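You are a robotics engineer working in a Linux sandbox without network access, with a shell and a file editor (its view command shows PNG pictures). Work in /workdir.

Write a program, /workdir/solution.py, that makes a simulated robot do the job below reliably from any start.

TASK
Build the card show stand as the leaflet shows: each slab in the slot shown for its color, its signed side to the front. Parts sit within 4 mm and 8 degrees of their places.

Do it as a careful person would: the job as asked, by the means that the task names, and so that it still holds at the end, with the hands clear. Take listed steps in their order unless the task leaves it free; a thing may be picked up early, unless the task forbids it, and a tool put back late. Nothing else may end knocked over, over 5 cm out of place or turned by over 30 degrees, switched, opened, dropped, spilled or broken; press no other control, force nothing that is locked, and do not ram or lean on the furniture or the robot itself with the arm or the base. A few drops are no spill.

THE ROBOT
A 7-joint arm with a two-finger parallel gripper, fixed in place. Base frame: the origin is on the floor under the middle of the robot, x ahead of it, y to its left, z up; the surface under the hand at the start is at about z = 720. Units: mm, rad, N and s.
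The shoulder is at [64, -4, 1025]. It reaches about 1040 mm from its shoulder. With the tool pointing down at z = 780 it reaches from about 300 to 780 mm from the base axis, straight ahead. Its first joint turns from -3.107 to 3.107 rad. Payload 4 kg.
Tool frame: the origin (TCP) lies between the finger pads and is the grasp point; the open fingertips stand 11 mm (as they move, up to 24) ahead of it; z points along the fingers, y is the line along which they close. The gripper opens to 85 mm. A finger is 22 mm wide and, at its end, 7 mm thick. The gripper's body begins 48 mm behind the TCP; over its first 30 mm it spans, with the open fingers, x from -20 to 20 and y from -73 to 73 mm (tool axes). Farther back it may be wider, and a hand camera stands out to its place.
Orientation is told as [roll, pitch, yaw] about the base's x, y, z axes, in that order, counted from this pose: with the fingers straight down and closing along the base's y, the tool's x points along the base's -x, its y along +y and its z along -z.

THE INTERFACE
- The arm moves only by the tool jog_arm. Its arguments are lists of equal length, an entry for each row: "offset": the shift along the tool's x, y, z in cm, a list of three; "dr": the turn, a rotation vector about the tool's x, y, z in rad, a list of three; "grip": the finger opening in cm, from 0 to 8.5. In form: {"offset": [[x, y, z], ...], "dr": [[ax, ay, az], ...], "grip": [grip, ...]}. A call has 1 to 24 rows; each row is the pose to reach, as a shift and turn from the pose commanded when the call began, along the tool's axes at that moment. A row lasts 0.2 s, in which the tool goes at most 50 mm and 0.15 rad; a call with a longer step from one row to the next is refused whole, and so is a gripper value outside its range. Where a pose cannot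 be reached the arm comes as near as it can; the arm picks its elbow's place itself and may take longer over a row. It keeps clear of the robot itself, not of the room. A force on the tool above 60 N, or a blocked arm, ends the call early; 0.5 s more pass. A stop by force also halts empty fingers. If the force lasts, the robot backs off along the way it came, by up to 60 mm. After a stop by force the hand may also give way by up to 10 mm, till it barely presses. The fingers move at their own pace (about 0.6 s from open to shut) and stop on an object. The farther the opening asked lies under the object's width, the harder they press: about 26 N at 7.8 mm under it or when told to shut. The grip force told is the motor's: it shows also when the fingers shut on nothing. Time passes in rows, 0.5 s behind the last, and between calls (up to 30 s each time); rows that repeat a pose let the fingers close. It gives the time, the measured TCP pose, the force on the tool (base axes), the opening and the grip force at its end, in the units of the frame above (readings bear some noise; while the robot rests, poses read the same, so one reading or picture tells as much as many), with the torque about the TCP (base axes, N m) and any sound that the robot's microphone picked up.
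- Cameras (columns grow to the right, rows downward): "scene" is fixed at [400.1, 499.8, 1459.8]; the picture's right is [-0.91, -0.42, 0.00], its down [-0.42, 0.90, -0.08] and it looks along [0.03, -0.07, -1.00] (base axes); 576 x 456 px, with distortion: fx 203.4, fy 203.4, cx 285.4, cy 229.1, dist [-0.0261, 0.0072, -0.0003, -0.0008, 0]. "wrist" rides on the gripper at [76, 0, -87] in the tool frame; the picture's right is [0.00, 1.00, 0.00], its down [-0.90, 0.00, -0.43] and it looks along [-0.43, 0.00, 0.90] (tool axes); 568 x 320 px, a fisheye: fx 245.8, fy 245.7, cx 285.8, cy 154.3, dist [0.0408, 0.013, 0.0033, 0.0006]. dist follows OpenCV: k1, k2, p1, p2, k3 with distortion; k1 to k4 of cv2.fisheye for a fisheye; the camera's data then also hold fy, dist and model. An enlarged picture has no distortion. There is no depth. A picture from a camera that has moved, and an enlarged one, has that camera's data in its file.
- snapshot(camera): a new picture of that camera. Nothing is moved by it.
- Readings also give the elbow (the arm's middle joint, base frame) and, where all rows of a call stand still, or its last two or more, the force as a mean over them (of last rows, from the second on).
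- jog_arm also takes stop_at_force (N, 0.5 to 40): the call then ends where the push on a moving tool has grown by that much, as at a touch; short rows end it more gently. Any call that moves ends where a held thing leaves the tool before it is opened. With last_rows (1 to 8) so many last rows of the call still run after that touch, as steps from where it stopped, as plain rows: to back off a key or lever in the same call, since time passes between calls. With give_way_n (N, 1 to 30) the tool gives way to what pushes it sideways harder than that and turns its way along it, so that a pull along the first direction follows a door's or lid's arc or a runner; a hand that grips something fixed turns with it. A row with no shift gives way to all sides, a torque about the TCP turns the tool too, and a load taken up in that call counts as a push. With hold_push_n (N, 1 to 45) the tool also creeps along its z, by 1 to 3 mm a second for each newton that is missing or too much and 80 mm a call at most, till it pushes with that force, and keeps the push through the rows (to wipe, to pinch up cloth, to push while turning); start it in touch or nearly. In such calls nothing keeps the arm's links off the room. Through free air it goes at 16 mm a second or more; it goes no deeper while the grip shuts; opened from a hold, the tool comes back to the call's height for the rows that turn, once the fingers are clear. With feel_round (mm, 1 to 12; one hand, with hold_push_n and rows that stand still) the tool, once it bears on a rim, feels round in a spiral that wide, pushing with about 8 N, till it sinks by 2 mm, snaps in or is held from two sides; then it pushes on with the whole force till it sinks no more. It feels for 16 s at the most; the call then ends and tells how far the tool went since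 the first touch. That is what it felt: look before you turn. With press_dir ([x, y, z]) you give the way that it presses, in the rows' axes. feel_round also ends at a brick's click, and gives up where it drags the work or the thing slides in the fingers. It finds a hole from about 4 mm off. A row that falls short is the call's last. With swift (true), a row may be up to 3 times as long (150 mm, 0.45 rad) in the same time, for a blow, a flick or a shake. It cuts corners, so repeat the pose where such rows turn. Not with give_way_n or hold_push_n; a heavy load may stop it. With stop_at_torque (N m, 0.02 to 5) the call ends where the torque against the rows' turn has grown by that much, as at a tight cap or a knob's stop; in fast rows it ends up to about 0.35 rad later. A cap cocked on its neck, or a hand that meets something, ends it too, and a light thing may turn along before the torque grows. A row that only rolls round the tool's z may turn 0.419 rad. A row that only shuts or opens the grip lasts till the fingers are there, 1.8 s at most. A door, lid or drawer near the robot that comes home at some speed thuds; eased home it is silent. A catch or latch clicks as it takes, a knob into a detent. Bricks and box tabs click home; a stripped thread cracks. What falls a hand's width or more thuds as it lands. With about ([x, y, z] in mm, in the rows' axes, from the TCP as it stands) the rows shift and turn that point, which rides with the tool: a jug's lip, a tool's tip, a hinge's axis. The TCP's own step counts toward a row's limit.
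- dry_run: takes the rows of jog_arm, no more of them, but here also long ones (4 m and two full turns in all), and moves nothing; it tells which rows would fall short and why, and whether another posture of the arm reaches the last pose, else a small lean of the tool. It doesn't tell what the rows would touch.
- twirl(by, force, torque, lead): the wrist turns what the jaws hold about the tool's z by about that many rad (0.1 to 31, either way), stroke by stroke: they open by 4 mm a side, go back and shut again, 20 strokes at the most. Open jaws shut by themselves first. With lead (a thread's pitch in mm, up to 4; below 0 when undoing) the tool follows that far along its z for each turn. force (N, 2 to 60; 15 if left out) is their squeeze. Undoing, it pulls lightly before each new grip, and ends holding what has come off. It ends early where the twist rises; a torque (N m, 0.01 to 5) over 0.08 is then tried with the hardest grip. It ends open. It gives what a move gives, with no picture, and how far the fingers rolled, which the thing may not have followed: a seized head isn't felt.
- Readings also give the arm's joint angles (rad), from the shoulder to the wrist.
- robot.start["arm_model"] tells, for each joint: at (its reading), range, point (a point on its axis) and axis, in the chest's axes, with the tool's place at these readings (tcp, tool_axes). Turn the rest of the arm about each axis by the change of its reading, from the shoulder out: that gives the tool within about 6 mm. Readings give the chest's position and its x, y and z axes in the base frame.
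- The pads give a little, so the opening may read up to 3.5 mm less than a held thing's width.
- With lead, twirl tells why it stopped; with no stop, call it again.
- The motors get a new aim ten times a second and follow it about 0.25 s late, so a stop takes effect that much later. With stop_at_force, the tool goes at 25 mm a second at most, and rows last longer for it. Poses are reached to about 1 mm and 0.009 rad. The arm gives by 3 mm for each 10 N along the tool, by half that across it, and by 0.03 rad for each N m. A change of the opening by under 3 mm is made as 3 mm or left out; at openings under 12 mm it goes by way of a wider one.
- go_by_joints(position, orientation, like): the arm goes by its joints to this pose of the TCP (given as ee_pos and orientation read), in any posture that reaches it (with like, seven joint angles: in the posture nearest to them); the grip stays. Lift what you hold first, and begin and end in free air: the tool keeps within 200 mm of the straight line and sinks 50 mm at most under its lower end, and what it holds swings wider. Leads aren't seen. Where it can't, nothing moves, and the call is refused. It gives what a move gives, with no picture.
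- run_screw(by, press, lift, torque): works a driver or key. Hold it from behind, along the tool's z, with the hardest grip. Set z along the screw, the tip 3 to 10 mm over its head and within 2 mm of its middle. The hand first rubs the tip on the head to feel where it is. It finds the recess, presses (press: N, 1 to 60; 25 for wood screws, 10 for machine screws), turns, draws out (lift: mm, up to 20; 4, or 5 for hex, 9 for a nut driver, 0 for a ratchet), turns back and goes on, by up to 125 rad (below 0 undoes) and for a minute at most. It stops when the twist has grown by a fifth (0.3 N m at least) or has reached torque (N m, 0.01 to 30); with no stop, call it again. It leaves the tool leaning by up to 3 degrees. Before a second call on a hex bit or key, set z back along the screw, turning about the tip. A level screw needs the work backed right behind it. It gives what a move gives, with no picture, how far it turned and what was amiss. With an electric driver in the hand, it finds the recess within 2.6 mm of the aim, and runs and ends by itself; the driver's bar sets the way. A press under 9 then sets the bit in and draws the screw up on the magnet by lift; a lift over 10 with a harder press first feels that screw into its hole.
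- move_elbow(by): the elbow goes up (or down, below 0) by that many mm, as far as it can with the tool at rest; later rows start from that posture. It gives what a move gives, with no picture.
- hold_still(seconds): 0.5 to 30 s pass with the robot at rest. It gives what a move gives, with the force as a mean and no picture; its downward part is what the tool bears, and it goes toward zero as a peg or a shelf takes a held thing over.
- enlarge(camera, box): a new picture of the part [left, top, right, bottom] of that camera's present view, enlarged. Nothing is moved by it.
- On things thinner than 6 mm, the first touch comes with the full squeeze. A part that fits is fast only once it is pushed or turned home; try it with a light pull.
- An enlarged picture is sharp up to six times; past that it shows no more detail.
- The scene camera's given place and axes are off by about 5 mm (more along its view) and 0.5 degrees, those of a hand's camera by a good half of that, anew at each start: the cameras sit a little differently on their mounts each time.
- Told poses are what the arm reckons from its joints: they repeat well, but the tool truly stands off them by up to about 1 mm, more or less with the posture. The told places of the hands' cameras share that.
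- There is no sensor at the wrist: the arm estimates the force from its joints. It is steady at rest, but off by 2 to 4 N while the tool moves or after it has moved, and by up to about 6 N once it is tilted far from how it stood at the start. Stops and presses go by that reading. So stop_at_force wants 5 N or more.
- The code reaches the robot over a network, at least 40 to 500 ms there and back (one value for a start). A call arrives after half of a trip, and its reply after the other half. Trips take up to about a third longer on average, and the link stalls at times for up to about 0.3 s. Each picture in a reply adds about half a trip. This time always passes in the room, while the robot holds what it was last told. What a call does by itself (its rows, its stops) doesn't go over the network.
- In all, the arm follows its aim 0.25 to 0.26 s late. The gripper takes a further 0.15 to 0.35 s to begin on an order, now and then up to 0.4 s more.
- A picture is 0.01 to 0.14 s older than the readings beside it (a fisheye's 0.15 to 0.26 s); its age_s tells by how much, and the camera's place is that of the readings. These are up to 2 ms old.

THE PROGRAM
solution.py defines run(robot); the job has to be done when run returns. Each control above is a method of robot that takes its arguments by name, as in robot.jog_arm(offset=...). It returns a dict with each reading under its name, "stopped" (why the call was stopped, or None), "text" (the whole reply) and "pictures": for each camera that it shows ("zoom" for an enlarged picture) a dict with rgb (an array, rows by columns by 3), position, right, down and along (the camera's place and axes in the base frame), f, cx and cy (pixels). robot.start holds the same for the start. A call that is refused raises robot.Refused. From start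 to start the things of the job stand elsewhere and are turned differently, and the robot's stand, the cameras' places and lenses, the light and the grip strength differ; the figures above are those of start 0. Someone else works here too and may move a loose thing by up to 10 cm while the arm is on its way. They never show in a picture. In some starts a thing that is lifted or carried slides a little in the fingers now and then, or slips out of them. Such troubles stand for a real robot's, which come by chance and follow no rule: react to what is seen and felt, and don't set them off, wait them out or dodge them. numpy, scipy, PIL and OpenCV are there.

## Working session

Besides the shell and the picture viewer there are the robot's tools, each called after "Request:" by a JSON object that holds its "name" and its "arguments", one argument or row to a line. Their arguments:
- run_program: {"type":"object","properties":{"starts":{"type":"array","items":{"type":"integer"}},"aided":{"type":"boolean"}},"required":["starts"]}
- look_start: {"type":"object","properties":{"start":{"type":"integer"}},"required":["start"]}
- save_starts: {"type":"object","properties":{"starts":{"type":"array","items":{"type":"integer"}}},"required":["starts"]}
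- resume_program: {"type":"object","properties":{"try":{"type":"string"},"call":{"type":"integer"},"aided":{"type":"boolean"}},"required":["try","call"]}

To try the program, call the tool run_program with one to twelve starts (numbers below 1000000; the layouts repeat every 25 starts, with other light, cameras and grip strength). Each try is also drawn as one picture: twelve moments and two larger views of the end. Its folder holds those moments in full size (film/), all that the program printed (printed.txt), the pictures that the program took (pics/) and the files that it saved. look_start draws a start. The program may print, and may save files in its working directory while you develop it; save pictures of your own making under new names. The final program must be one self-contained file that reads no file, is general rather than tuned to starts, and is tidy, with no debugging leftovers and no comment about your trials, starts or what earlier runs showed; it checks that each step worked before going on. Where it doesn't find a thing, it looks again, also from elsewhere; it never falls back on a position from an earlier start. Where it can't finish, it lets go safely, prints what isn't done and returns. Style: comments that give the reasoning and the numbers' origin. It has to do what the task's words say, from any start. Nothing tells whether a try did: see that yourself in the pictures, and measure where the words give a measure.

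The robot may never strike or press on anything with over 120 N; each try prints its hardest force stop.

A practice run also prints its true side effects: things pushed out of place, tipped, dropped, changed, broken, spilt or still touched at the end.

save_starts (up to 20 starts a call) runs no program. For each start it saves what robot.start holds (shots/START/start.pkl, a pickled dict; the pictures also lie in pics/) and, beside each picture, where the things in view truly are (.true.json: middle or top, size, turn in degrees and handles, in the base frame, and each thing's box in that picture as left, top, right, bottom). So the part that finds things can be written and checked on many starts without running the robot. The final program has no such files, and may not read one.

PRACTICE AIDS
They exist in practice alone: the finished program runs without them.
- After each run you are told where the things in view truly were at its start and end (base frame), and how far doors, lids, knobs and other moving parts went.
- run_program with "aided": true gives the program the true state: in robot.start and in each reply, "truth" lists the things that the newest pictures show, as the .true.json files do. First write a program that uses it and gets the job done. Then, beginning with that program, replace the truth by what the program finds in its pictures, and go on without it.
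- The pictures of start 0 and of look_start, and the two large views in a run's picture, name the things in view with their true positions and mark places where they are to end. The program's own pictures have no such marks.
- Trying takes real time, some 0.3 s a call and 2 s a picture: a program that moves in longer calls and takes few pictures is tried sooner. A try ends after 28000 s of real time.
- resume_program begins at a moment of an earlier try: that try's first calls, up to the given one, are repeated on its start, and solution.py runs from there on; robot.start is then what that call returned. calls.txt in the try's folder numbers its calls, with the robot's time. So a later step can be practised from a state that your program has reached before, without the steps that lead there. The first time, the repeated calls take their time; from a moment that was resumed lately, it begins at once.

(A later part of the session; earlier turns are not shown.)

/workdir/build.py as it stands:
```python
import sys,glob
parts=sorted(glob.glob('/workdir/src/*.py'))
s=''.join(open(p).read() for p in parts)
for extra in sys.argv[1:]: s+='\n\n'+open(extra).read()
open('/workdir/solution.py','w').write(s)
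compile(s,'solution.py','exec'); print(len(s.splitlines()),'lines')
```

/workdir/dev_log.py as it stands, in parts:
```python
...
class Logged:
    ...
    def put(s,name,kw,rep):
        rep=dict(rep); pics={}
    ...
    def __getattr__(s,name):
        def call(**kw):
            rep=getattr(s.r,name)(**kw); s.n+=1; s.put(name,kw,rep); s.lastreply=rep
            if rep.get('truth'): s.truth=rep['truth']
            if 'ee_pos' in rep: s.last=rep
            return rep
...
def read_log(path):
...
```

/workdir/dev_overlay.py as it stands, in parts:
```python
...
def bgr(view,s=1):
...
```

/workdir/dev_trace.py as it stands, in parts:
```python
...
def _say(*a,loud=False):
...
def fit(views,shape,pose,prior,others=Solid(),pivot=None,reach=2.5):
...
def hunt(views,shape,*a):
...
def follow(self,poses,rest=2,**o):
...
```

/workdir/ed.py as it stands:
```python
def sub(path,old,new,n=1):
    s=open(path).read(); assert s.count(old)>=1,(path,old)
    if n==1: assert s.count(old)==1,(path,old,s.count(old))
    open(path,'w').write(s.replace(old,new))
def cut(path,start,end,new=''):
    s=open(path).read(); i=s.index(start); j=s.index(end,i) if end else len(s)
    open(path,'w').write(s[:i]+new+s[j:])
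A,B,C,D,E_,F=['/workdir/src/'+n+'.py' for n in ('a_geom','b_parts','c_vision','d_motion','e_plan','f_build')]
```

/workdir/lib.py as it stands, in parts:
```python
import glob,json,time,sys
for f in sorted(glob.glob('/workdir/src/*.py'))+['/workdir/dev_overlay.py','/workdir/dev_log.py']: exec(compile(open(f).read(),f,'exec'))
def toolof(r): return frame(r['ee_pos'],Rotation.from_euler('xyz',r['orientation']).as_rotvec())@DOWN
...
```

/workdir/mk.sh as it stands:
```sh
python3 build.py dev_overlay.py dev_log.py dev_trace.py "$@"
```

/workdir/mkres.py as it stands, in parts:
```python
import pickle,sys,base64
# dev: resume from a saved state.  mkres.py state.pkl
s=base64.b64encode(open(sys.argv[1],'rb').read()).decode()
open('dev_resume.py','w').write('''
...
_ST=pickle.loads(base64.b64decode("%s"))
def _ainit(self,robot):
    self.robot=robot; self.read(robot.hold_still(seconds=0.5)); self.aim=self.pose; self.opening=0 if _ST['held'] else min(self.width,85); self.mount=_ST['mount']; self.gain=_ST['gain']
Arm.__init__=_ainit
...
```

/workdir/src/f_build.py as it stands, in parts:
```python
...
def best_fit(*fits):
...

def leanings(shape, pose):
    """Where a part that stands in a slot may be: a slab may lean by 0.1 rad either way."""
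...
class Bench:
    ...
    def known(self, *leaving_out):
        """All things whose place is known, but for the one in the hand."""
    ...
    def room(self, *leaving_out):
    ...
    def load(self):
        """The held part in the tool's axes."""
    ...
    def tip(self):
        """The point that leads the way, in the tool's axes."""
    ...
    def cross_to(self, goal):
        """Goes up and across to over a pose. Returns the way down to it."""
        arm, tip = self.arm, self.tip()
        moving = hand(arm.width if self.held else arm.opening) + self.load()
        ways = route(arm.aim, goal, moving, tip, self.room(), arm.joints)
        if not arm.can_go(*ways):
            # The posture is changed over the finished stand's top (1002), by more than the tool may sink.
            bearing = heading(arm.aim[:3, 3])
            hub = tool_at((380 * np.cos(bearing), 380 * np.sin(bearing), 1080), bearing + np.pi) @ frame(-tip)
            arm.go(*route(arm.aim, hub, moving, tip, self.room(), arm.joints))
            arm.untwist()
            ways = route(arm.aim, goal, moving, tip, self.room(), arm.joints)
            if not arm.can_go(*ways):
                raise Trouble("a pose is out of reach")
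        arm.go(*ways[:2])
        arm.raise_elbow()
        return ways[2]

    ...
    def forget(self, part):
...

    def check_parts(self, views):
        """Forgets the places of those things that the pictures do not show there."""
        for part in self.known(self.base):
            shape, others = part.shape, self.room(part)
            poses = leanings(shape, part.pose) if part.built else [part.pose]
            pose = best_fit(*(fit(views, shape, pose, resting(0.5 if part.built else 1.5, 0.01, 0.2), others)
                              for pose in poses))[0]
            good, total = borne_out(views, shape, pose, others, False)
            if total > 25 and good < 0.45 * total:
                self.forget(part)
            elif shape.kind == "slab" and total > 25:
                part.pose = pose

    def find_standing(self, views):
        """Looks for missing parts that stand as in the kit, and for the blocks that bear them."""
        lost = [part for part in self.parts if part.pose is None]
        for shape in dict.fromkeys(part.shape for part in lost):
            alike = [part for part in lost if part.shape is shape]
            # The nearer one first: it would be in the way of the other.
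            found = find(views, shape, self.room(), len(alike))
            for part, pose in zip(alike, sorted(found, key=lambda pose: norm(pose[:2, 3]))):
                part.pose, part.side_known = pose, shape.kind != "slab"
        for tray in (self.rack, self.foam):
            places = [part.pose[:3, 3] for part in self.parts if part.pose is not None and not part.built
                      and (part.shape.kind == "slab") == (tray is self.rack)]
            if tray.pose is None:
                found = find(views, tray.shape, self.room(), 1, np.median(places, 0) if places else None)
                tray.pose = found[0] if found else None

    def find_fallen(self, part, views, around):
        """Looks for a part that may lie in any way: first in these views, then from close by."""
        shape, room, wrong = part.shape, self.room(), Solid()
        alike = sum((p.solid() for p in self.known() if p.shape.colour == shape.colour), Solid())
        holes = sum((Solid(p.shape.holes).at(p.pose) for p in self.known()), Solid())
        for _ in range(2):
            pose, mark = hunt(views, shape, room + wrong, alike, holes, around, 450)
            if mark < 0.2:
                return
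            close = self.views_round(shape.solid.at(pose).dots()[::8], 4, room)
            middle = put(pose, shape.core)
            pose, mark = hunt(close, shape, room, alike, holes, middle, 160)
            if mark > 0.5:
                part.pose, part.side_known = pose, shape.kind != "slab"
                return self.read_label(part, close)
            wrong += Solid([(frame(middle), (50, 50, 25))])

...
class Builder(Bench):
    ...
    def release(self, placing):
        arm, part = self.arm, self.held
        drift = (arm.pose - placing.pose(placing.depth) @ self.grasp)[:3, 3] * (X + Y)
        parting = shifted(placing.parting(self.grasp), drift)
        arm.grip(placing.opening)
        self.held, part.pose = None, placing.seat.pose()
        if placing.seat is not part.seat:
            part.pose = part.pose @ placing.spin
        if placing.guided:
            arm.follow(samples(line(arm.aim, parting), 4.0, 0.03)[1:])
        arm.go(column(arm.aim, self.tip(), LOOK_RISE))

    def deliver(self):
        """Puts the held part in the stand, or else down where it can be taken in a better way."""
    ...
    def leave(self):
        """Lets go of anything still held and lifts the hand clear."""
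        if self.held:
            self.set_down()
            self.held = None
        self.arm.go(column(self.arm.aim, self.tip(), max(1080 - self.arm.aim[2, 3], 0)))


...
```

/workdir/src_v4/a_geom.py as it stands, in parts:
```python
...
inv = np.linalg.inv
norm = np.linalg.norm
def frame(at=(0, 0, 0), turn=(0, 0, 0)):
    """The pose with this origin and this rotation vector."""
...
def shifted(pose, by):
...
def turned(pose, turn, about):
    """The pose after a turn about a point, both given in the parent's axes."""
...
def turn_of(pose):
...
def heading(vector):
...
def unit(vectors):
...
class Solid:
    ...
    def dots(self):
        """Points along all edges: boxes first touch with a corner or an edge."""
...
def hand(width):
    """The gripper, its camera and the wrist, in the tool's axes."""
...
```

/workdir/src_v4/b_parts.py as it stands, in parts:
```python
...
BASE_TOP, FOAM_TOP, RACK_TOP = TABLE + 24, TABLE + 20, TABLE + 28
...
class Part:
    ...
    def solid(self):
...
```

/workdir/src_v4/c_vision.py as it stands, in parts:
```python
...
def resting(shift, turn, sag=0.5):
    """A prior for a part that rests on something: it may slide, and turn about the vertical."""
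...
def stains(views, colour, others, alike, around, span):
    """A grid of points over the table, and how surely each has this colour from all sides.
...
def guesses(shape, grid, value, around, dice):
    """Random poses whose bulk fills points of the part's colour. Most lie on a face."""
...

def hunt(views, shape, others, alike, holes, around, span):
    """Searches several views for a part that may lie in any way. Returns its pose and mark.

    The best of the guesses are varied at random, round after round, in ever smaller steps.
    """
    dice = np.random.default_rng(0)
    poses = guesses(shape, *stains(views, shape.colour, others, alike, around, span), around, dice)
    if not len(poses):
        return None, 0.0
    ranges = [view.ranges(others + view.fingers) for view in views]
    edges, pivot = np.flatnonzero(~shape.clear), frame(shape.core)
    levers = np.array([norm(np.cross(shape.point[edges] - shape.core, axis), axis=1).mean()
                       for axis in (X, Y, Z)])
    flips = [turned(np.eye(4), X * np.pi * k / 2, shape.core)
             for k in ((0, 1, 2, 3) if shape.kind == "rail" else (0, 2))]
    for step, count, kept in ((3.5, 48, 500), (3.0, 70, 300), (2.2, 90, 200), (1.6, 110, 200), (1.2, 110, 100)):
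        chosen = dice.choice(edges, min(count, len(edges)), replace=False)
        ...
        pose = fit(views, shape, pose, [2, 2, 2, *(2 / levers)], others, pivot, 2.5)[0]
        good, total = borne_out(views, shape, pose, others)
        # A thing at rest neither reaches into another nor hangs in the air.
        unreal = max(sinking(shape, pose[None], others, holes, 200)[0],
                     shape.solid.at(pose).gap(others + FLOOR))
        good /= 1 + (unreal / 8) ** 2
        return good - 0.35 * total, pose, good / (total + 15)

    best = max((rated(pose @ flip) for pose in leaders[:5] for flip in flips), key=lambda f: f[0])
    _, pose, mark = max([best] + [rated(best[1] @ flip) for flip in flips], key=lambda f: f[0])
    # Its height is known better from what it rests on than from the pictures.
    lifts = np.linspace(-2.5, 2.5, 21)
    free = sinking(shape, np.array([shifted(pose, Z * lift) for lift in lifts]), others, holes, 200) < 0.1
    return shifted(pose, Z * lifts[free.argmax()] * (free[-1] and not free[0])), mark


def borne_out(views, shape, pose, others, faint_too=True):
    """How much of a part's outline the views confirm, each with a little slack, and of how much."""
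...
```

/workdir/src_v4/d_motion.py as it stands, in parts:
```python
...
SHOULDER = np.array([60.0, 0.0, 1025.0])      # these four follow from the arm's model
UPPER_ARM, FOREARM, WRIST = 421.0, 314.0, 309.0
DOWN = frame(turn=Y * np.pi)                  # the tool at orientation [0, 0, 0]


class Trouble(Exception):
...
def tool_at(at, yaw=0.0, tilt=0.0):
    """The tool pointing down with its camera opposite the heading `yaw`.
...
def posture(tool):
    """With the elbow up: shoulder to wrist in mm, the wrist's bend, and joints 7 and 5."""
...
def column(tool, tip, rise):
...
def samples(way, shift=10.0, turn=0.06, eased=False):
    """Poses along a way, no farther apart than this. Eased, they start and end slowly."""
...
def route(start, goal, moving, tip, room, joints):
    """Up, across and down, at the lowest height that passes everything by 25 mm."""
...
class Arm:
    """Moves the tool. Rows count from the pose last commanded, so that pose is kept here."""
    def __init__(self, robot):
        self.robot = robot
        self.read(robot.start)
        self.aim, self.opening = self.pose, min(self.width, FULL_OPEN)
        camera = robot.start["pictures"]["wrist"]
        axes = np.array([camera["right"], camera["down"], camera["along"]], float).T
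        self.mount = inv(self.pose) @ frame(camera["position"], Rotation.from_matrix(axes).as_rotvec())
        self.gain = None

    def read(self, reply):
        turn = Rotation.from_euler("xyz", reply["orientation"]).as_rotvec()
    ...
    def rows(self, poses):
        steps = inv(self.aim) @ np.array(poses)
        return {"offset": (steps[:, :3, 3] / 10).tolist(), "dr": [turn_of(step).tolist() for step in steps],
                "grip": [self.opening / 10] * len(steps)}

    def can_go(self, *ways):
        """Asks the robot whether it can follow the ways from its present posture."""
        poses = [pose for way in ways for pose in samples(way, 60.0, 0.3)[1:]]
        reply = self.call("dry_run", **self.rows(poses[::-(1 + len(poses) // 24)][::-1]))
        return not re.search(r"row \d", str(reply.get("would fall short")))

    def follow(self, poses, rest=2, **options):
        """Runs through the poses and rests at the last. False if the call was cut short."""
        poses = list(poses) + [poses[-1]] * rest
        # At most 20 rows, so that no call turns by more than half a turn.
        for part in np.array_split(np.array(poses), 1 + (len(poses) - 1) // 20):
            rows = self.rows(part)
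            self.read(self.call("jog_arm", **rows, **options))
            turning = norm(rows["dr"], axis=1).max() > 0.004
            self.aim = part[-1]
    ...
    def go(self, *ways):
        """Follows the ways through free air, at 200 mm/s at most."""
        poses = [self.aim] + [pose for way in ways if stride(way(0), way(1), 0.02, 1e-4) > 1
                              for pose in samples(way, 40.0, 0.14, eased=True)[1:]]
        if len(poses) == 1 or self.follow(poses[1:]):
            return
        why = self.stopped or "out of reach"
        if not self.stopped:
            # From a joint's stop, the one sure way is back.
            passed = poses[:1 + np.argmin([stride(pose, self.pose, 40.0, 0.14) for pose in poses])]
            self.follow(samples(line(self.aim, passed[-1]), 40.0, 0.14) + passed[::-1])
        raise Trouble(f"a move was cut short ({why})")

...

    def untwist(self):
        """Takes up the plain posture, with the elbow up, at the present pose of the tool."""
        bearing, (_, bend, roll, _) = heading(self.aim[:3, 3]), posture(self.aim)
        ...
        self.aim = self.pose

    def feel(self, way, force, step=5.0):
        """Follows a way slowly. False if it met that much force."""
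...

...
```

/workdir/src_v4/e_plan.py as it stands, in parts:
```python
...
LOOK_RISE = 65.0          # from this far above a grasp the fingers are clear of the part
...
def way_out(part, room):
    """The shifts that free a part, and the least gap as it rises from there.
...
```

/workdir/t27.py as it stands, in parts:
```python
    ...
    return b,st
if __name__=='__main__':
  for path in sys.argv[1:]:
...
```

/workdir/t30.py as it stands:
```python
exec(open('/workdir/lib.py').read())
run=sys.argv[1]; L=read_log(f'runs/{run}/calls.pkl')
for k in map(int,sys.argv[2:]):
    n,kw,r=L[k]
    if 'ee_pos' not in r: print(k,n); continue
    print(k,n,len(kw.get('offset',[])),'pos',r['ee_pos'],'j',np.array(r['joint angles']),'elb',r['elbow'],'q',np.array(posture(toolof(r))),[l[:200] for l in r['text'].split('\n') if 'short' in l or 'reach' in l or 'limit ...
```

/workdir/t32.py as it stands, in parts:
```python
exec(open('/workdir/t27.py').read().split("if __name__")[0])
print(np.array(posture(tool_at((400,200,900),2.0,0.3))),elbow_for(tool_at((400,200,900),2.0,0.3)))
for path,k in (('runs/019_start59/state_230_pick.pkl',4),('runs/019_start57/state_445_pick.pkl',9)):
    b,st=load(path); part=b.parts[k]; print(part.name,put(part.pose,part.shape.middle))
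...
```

```bash
cd /workdir && python3 - <<'E'
exec(open('ed.py').read())
sub(D,'''        self.gain = None

''','''        self.gain, self.model, self.stuck = None, robot.start["arm_model"], False

''')
sub(D,'''        steps = inv(self.aim) @ np.array(poses)
        return {"offset": (steps[:, :3, 3] / 10).tolist(), "dr": [turn_of(step).tolist() for step in steps],
                "grip": [self.opening / 10] * len(steps)}
''','''        steps, turns = inv(self.aim) @ np.array(poses), [0 * Z]
        for turn in map(turn_of, steps):
            # Past half a turn, the rotation vector has to grow on rather than flip.
            turns.append(min(turn, turn - 2 * np.pi * unit(turn), key=lambda t: norm(t - turns[-1])))
        return {"offset": (steps[:, :3, 3] / 10).tolist(), "dr": np.array(turns[1:]).tolist(),
                "grip": [self.opening / 10] * len(steps)}
''')
sub(D,'''        """Asks the robot whether it can follow the ways from its present posture."""
        poses = [pose for way in ways for pose in samples(way, 60.0, 0.3)[1:]]
        reply = self.call("dry_run", **self.rows(poses[::-(1 + len(poses) // 24)][::-1]))
        return not re.search(r"row \\d", str(reply.get("would fall short")))
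''','''        """Asks the robot whether it can follow the ways from its present posture.

        A forearm that has turned over (joint 5) leaves the wrist little room, so that never does.
        """
        if self.stuck or abs(self.joints[4]) > 2.2:
            return False
        poses = [pose for way in ways for pose in samples(way, 60.0, 0.3)[1:]]
        try:
            reply = self.call("dry_run", **self.rows(poses[::-(1 + len(poses) // 24)][::-1]))
        except Trouble:
            return False
        return not re.search(r"row \\d", str(reply.get("would fall short")))
''')
sub(D,'''        why = self.stopped or "out of reach"
        if not self.stopped:
''','''        why, self.stuck = self.stopped or "out of reach", not self.stopped
        if self.stuck:
''')
cut(D,'    def untwist(self):','    def feel(','''    def tool_for(self, joints):
        """The tool's pose at these joint angles, by the arm's model."""
        model = self.model
        tool = frame(model["tcp"], Rotation.from_matrix(np.transpose(model["tool_axes"])).as_rotvec())
        for angle, at, axis, point in list(zip(joints, model["at"], model["axis"], model["point"]))[::-1]:
            tool = turned(tool, np.multiply(axis, angle - at), point)
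        return shifted(tool, SHOULDER * Z)

    def untwist(self, tip):
        """Takes up the plain posture, with the elbow up and the tool down, high over the table.

        The forearm and the hand turn back while the wrist is straight, so that nothing swings wide.
        """
        rise = max(HIGH - put(self.aim, tip)[2], 0)
        self.follow(samples(column(self.aim, tip, rise), 30.0, 0.1))
        bearing, (*_, forearm, bend, roll) = heading(self.aim[:3, 3]), self.joints
        plain = tool_at((380 * np.cos(bearing), 380 * np.sin(bearing), HIGH), bearing + np.pi) @ frame(-tip)
        straightened = np.array([bearing, 0, 0, 2, forearm, np.copysign(0.15, bend), roll])
        stops = [(self.tool_for(joints), joints) for joints in (
            (straightened + self.joints) / 2, straightened, np.array([bearing, 0, 0, 2, 0, 0.15, 0]))]
        for tool, joints in stops + [(plain, np.array([bearing, 0.1, 0, 1.5, 0, 1.5, 0]))]:
            angles = Rotation.from_matrix((tool @ inv(DOWN))[:3, :3]).as_euler("xyz")
            self.read(self.call("go_by_joints", position=tool[:3, 3].tolist(), orientation=angles.tolist(),
                                like=joints.tolist()))
            self.aim = self.pose
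        self.stuck = False

''')
sub(D,'''DOWN = frame(turn=Y * np.pi)                  # the tool at orientation [0, 0, 0]
''','''DOWN = frame(turn=Y * np.pi)                  # the tool at orientation [0, 0, 0]
HIGH = 1080.0                                 # over the finished stand (1002), with 50 mm to sink
''')
cut(F,'''            # The posture is changed over the finished''','''            ways = route(arm.aim, goal, moving, tip, self.room(), arm.joints)
            if not arm.can_go''','''            arm.untwist(tip)
''')
sub(F,'''max(1080 - self.arm.aim[2, 3], 0)''','''max(HIGH - self.arm.aim[2, 3], 0)''')
sub(F,'''        arm.go(column(arm.aim, self.tip(), LOOK_RISE))

    def deliver''','''        # The fingers have to be clear of the part's top before their opening changes again.
        under = part.solid().dots()[:, 2].max() - hand(placing.opening).at(arm.aim).dots()[:, 2].min()
        arm.go(column(arm.aim, self.tip(), max(LOOK_RISE, under + 15)))

    def deliver''')
cut(F,'    def check_parts(self, views):','    def find_standing','''    def check_parts(self, views):
        """Forgets the places of those things that the pictures do not show there."""
        for part in self.known(self.base)[::-1]:
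            if not any(other.built and part in other.needs for other in self.parts):
                # A knock may leave the posts leaning in their holes, with all that they bear.
                sways = (0, 0.03, -0.03, 0.06, -0.06) if part.built else [0]
                if not any(self.still_there(part, views, sway) for sway in sways):
                    self.forget(part)

    def still_there(self, part, views, sway):
        shape, others = part.shape, self.room(part)
        pose = turned(part.pose, self.base.pose[:3, 0] * sway, [*part.pose[:2, 3], BASE_TOP])
        prior = resting(0.5 if part.built else 1.5, 0.01, 0.2)
        pose = best_fit(*(fit(views, shape, guess, prior, others)
                          for guess in (leanings(shape, pose) if part.built else [pose])))[0]
        good, total = borne_out(views, shape, pose, others, False)
        if shape.kind == "slab" and total > 25 and good > 0.45 * total and not sway:
            part.pose = pose
        return total <= 25 or good > 0.45 * total

''')
# the far find seeds the close search
sub(C,'def hunt(views, shape, others, alike, holes, around, span):','def hunt(views, shape, others, alike, holes, around, span, hints=()):')
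sub(C,'''    The best of the guesses are varied at random, round after round, in ever smaller steps.
''','''    The best of the guesses are varied at random, round after round, in ever smaller steps.
    hints: poses that other views suggest.
''')
sub(C,'''    poses = guesses(shape, *stains(views, shape.colour, others, alike, around, span), around, dice)
''','''    poses = guesses(shape, *stains(views, shape.colour, others, alike, around, span), around, dice)
    poses = np.array([*hints, *poses])
''')
sub(C,'for pose in leaders[:5] for flip','for pose in [*hints, *leaders[:5]] for flip')
sub(F,'hunt(close, shape, room, alike, holes, middle, 160)','hunt(close, shape, room, alike, holes, middle, 160, [pose])')
sub('mkres.py',"self.gain=_ST['gain']","self.gain=_ST['gain']; self.stuck=False; self.model=_ST['model']")
sub('mkres.py',"s=base64.b64encode(open(sys.argv[1],'rb').read()).decode()","""st=pickle.load(open(sys.argv[1],'rb')); import os
st['model']=pickle.load(open(os.path.dirname(sys.argv[1])+'/calls.pkl','rb'))[2]['arm_model']
s=base64.b64encode(pickle.dumps(st)).decode()""")
sub('dev_log.py',"            rep=getattr(s.r,name)(**kw);","            if s.n>1400: raise RuntimeError('dev cap')\n            rep=getattr(s.r,name)(**kw);")
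open('dev_trace.py','a').write('''_ut=Arm.untwist
def untwist(self,tip):
    j=np.array(self.joints); _ut(self,tip); _say('  untwist',j,'->',np.array(self.joints),self.stopped,loud=True)
Arm.untwist=untwist
''')
E
cat > t36.py <<'E'
exec(open('/workdir/lib.py').read())
L=read_log('runs/022_start59/calls.pkl')
a=Arm.__new__(Arm); a.model=L[0][2]['arm_model']
for k in (100,463,470,508,700):
    r=L[k][2]
    if 'ee_pos' in r: d=inv(toolof(r))@a.tool_for(r['joint angles']); print(k,d[:3,3],turn_of(d))
for j in ([.5,0,0,2,0,.15,0],[.5,.1,0,1.5,0,1.5,0]): print(a.tool_for(j)[:3,2:].T)
E
python3 t36.py; ls runs/022_start59/state_4[6-9]* runs/022_start59/state_50*
```

```text
100 [-0.25 -0.39 -0.34] [ 0. -0.  0.]
463 [-0.4   0.28  0.16] [-0. -0.  0.]
470 [ 0.55  1.35 -0.26] [-0.  0. -0.]
508 [0.44 0.5  0.07] [-0.  0.  0.]
700 [ 0.39 -1.25  0.05] [ 0.  0. -0.]
[[   0.73    0.4    -0.55]
 [ 537.5   262.46 1145.44]]
[[   0.04    0.02   -1.  ]
 [ 383.23  178.2  1125.18]]
runs/022_start59/state_463_carry.pkl
runs/022_start59/state_467_see_joint.pkl
runs/022_start59/state_470_see_joint.pkl
runs/022_start59/state_478_pick.pkl
runs/022_start59/state_482_see_loose.pkl
runs/022_start59/state_488_survey.pkl
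runs/022_start59/state_506_find_fallen.pkl
```

```bash
cd /workdir && python3 mkres.py runs/022_start59/state_463_carry.pkl && sh mk.sh dev_resume.py && sed -n 462,465p runs/022_start59/calls.txt
```

```text
2577 lines
462 910.5 s jog_arm
463 912.7 s jog_arm
464 913.2 s dry_run
465 916.8 s jog_arm
```

Request:
{"name": "resume_program", "arguments": {
  "try": "022_start59",
  "call": 463,
  "aided": true
}}

```text
start 59: the program ran to its end; ended at 1252 s after 165 calls; force stops 0; side effects: none; picture: runs/023_start59/film.png
truly, at the start (base frame, mm): display base middle [439.0, 334.0, 732.0], turned -61.0 degrees; short post middle [278.0, 600.0, 766.0], turned -49.0 degrees; short post middle [239.0, 646.0, 766.0], turned -49.0 degrees; slotted rail middle [158.0, 537.0, 751.0], turned -49.0 degrees; tall post middle [317.0, 555.0, 799.0], turned -49.0 degrees; tall post middle [200.0, 691.0, 799.0], turned -49.0 degrees; slotted rail middle [209.0, 581.0, 751.0], turned -49.0 degrees; autograph slab middle [666.0, 11.0, 794.0], turned -65.0 degrees; autograph slab middle [682.0, 133.0, 794.0], turned 115.0 degrees; autograph slab middle [607.0, -16.0, 794.0], turned 115.0 degrees; autograph slab middle [725.0, 39.0, 794.0], turned -65.0 degrees; autograph slab middle [564.0, 79.0, 794.0], turned -65.0 degrees; autograph slab middle [623.0, 106.0, 794.0], turned -65.0 degrees; foam block middle [209.0, 580.0, 730.0], turned -49.0 degrees
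truly, at the end (base frame, mm): display base middle [439.0, 334.0, 732.0], turned -61.0 degrees; short post middle [389.0, 423.0, 770.0], turned -151.0 degrees; short post middle [489.0, 244.0, 770.0], turned 29.0 degrees; slotted rail middle [489.0, 362.0, 870.0], turned 119.0 degrees; tall post middle [439.0, 452.0, 803.0], turned -61.0 degrees; tall post middle [540.0, 273.0, 803.0], turned -151.0 degrees; slotted rail middle [439.0, 333.0, 805.0], turned 119.0 degrees; autograph slab middle [367.0, 344.0, 797.0], turned -61.0 degrees; autograph slab middle [410.0, 267.0, 797.0], turned -61.0 degrees; autograph slab middle [418.0, 373.0, 869.0], turned -61.0 degrees; autograph slab middle [461.0, 296.0, 869.0], turned -61.0 degrees; autograph slab middle [467.0, 401.0, 934.0], turned -61.0 degrees; autograph slab middle [510.0, 325.0, 934.0], turned -60.0 degrees
The stand is built.
 1251 #165 done, real 484 s, cpu 71 s
```

```bash
cd /workdir && grep -v "see_loose\|see_joint" runs/023_start59/trace.txt | cut -c1-220 | head -40; cat > t37.py <<'E'
exec(open('/workdir/t27.py').read().split("if __name__")[0])
b,st=load('runs/019_start59/state_230_pick.pkl'); part=b.parts[4]
print(inv(b.base.pose)@part.pose, put(inv(b.base.pose)@part.pose,part.shape.middle), [p.name for p in b.parts if p.built])
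print(way_out(part,b.room(part)))
E
python3 t37.py; ls runs/019_start59/ov_2[23]*
```

```text
  914 #2   can_go True every row is in reach [1.11 0.84 0.73 2.07 0.24 0.12 1.79]
  923 #5   elbow 1328.1 1362.0 1377 [ 0.2  0.3 -0.3] [-1 -1 -2] [0.7 0.1 0.8] [ 0 -1 -2] None
  928 #8 carry to rack! roll 0.00/0.00 depth 22.0 down 0.55 q [330.59   0.99  -0.     0.85] j [-0.34 -0.8   0.24]  cpu 1
  938 #14 insert True off [-0.4 -0.4 -0.1] F [ 0.8 -3.1  2.7]   cpu 0
  941 #16   plan green slab open 26 [ 0.  0. 65.] [array([ 0.02,  0.01, 28.  ])] down 1.00 cpu 13
  963 #19   elbow 1244.9 1346.1 1359 [-0.1  0.3 -0.5] [ 0 -2  2] [ 0.   1.3 -0.2] [4 0 3] None
  986 #36 pick green slab w 6.4 at [  0.   0. 100.] tool z [-0.  0. -1.] q [571.45   1.05   2.03   0.  ]  cpu 14
  999 #42 carry to stand roll 0.11/0.17 depth 11.2 down 1.00 q [527.21   1.01   1.23   0.04] j [-0.5   1.05  0.99]  cpu 1
 1007 #48 insert True off [-0.4 -0.4 -0.2] F [-0.2  0.  -2.1]   cpu 0
 1013 #52 see_built green slab [-0.6 -0.  -0.1] [ 1 -3  0] sgr:0.99 cpu 0
 1013 #52   plan blue slab open 26 [ 0.  0. 65.] [array([-0.01, -0.  , 28.  ])] down 1.00 cpu 10
 1054 #72 pick blue slab w 6.4 at [ -0.   0. 100.] tool z [ 0.  0. -1.] q [684.4    1.37   1.94   0.  ]  cpu 10
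 1067 #78 carry to stand roll 0.11/0.09 depth 11.2 down 0.99 q [507.94   0.97   1.43   0.02] j [-0.49  1.    1.19]  cpu 1
 1074 #83 insert True off [-0.4 -0.2 -0.2] F [-0.6  0.6 -1.8]   cpu 0
 1080 #87 see_built blue slab [-0.1 -0.1 -0.1] [ 1 -3 -3] sbl:0.96 cpu 0
 1080 #87   plan red slab open 26 [ 0.  0. 65.] [array([-0.1 , -0.05, 28.  ])] down 1.00 cpu 20
 1130 #107 pick red slab w 6.4 at [  0.   0. 100.] tool z [-0.  0. -1.] q [626.86   1.19   1.99  -0.01]  cpu 20
 1143 #113 carry to stand roll 0.11/0.17 depth 11.2 down 0.99 q [445.69   0.71   1.18   0.05] j [-0.45  0.76  0.88]  cpu 1
 1151 #119 insert True off [-0.2  0.7 -0.8] F [ 0.  -1.  -2.4]   cpu 0
 1157 #123 see_built red slab [-0.3  0.4  0. ] [-2 -4 -2] sre:1.00 cpu 0
 1157 #123   plan yellow slab open 26 [ 0.  0. 65.] [array([ 0.03, -0.02, 28.  ])] down 1.00 cpu 13
 1204 #144 pick yellow slab w 6.4 at [ -0.   0. 100.] tool z [ 0.  0. -1.] q [655.2    1.27  -1.35  -0.  ]  cpu 14
 1220 #150 carry to stand roll 0.11/0.17 depth 11.2 down 0.99 q [425.48   0.67   1.4    0.03] j [-0.37  0.7   1.16]  cpu 1
 1225 #153 insert True off [ 0.2 -0.1  0.4] F [-1.7  0.2 -2.5]   cpu 0
 1230 #157 see_built yellow slab [0.5 0.4 0. ] [-2 -4 -3] sye:1.00 cpu 0
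 1251 #165 see_built orange slab [-1.1 -0.2 -0.2] [-6  1 -1] sor:1.00 cpu 0
 1251 #165 see_built purple slab [-0.8  0.1  0. ] [-4  0  1] spu:1.00 cpu 0
 1251 #165 see_built green slab [-0.5 -0.1 -0.1] [ 1 -3  0] sgr:0.86 cpu 0
 1251 #165 see_built blue slab [-0.3  0.1  0.1] [ 1 -1  3] sbl:0.87 cpu 0
 1251 #165 see_built red slab [-0.3  0.2 -0. ] [-3 -2 -1] sre:0.74 cpu 0
 1251 #165 see_built yellow slab [-0.1  0.2  0. ] [-1  1 -1] sye:0.92 cpu 0
 1251 #165 see_built orange slab [-0.3 -0.2 -0.2] [-5  0 -2] sor:1.00 cpu 0
 1251 #165 see_built purple slab [-0.4  0.2 -0.4] [-7 -1  3] spu:0.98 cpu 0
 1251 #165 see_built green slab [-0.7 -0.1  0.1] [ 0 -2  0] sgr:1.00 cpu 0
 1251 #165 see_built blue slab [-0.   0.3 -0.2] [-2 -2  0] sbl:0.97 cpu 0
 1251 #165 see_built red slab [-0.5  0.4  0.4] [-2 -3 -6] sre:0.80 cpu 0
 1251 #165 see_built yellow slab [ 0.6  0.3 -0. ] [-4 -3  0] sye:0.83 cpu 0
 1251 #165 inspect ora:-6 pur:-4 gre:0 blu:-2 red:-2 yel:-1  cpu 4
 1251 #165 done, real 484 s, cpu 71 s
[[   0.23   -0.23    0.95 -118.44]
 [  -0.66    0.68    0.32   23.56]
 [  -0.71   -0.7     0.     14.05]
 [   0.      0.      0.      1.  ]] [-93.35  32.09  14.13] ['left tall post', 'right tall post', 'top rail', 'left short post']
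([array([0., 0., 4.]), array([-33.5 ,  30.04,  45.  ])], np.float64(5.394366083578941))
runs/019_start59/ov_220_hunt.jpg
runs/019_start59/ov_230_hunt.jpg
```

```bash
cd /workdir && python3 t30.py 022_start59 482 488 505; python3 mkres.py runs/022_start59/state_488_survey.pkl && sh mk.sh dev_resume.py
```

```text
482 jog_arm 3 pos [606.6, -15.1, 916.3] j [ 0.24  0.69  0.5   1.35  2.81 -1.18 -0.86] elb [324.9, 59.9, 1346.1] q [581.17   1.14   2.03   0.  ] []
488 jog_arm 4 pos [606.0, -15.3, 1001.6] j [ 0.25  0.63  0.53  1.19  2.83 -1.4  -0.89] elb [303.0, 56.0, 1364.1] q [615.27   1.37   2.03   0.  ] []
505 jog_arm 8 pos [216.3, 584.2, 1084.6] j [ 1.28  0.79  0.25  0.56  2.76 -1.82 -1.46] elb [151.9, 287.1, 1319.2] q [707.03   1.8    1.62  -0.2 ] []
2577 lines
```

Request:
{"name": "resume_program", "arguments": {
  "try": "022_start59",
  "call": 488,
  "aided": true
}}

```text
start 59: the program ran to its end; ended at 1528 s after 263 calls; force stops 0; side effects: none; picture: runs/024_start59/film.png
truly, at the start (base frame, mm): display base middle [439.0, 334.0, 732.0], turned -61.0 degrees; short post middle [278.0, 600.0, 766.0], turned -49.0 degrees; short post middle [239.0, 646.0, 766.0], turned -49.0 degrees; slotted rail middle [158.0, 537.0, 751.0], turned -49.0 degrees; tall post middle [317.0, 555.0, 799.0], turned -49.0 degrees; tall post middle [200.0, 691.0, 799.0], turned -49.0 degrees; slotted rail middle [209.0, 581.0, 751.0], turned -49.0 degrees; autograph slab middle [666.0, 11.0, 794.0], turned -65.0 degrees; autograph slab middle [682.0, 133.0, 794.0], turned 115.0 degrees; autograph slab middle [607.0, -16.0, 794.0], turned 115.0 degrees; autograph slab middle [725.0, 39.0, 794.0], turned -65.0 degrees; autograph slab middle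 [564.0, 79.0, 794.0], turned -65.0 degrees; autograph slab middle [623.0, 106.0, 794.0], turned -65.0 degrees; foam block middle [209.0, 580.0, 730.0], turned -49.0 degrees
truly, at the end (base frame, mm): display base middle [439.0, 334.0, 732.0], turned -61.0 degrees; short post middle [389.0, 423.0, 770.0], turned -151.0 degrees; short post middle [489.0, 244.0, 770.0], turned 29.0 degrees; slotted rail middle [489.0, 362.0, 870.0], turned 119.0 degrees; tall post middle [439.0, 452.0, 803.0], turned -61.0 degrees; tall post middle [540.0, 273.0, 803.0], turned -151.0 degrees; slotted rail middle [439.0, 333.0, 805.0], turned 119.0 degrees; autograph slab middle [367.0, 344.0, 797.0], turned -61.0 degrees; autograph slab middle [410.0, 267.0, 797.0], turned -61.0 degrees; autograph slab middle [418.0, 372.0, 869.0], turned -61.0 degrees; autograph slab middle [461.0, 296.0, 869.0], turned -61.0 degrees; autograph slab middle [467.0, 401.0, 934.0], turned -61.0 degrees; autograph slab middle [510.0, 325.0, 934.0], turned -60.0 degrees
  997 #6   untwist [ 0.25  0.63  0.53  1.19  2.83 -1.4  -0.89] -> [ 0.14  0.01  0.17  1.7  -0.    1.42  0.01] None
The stand is built.
 1528 #263 done, real 635 s, cpu 110 s
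```

```bash
cd /workdir && sh mk.sh dev_drop.py
```

```text
2578 lines
```

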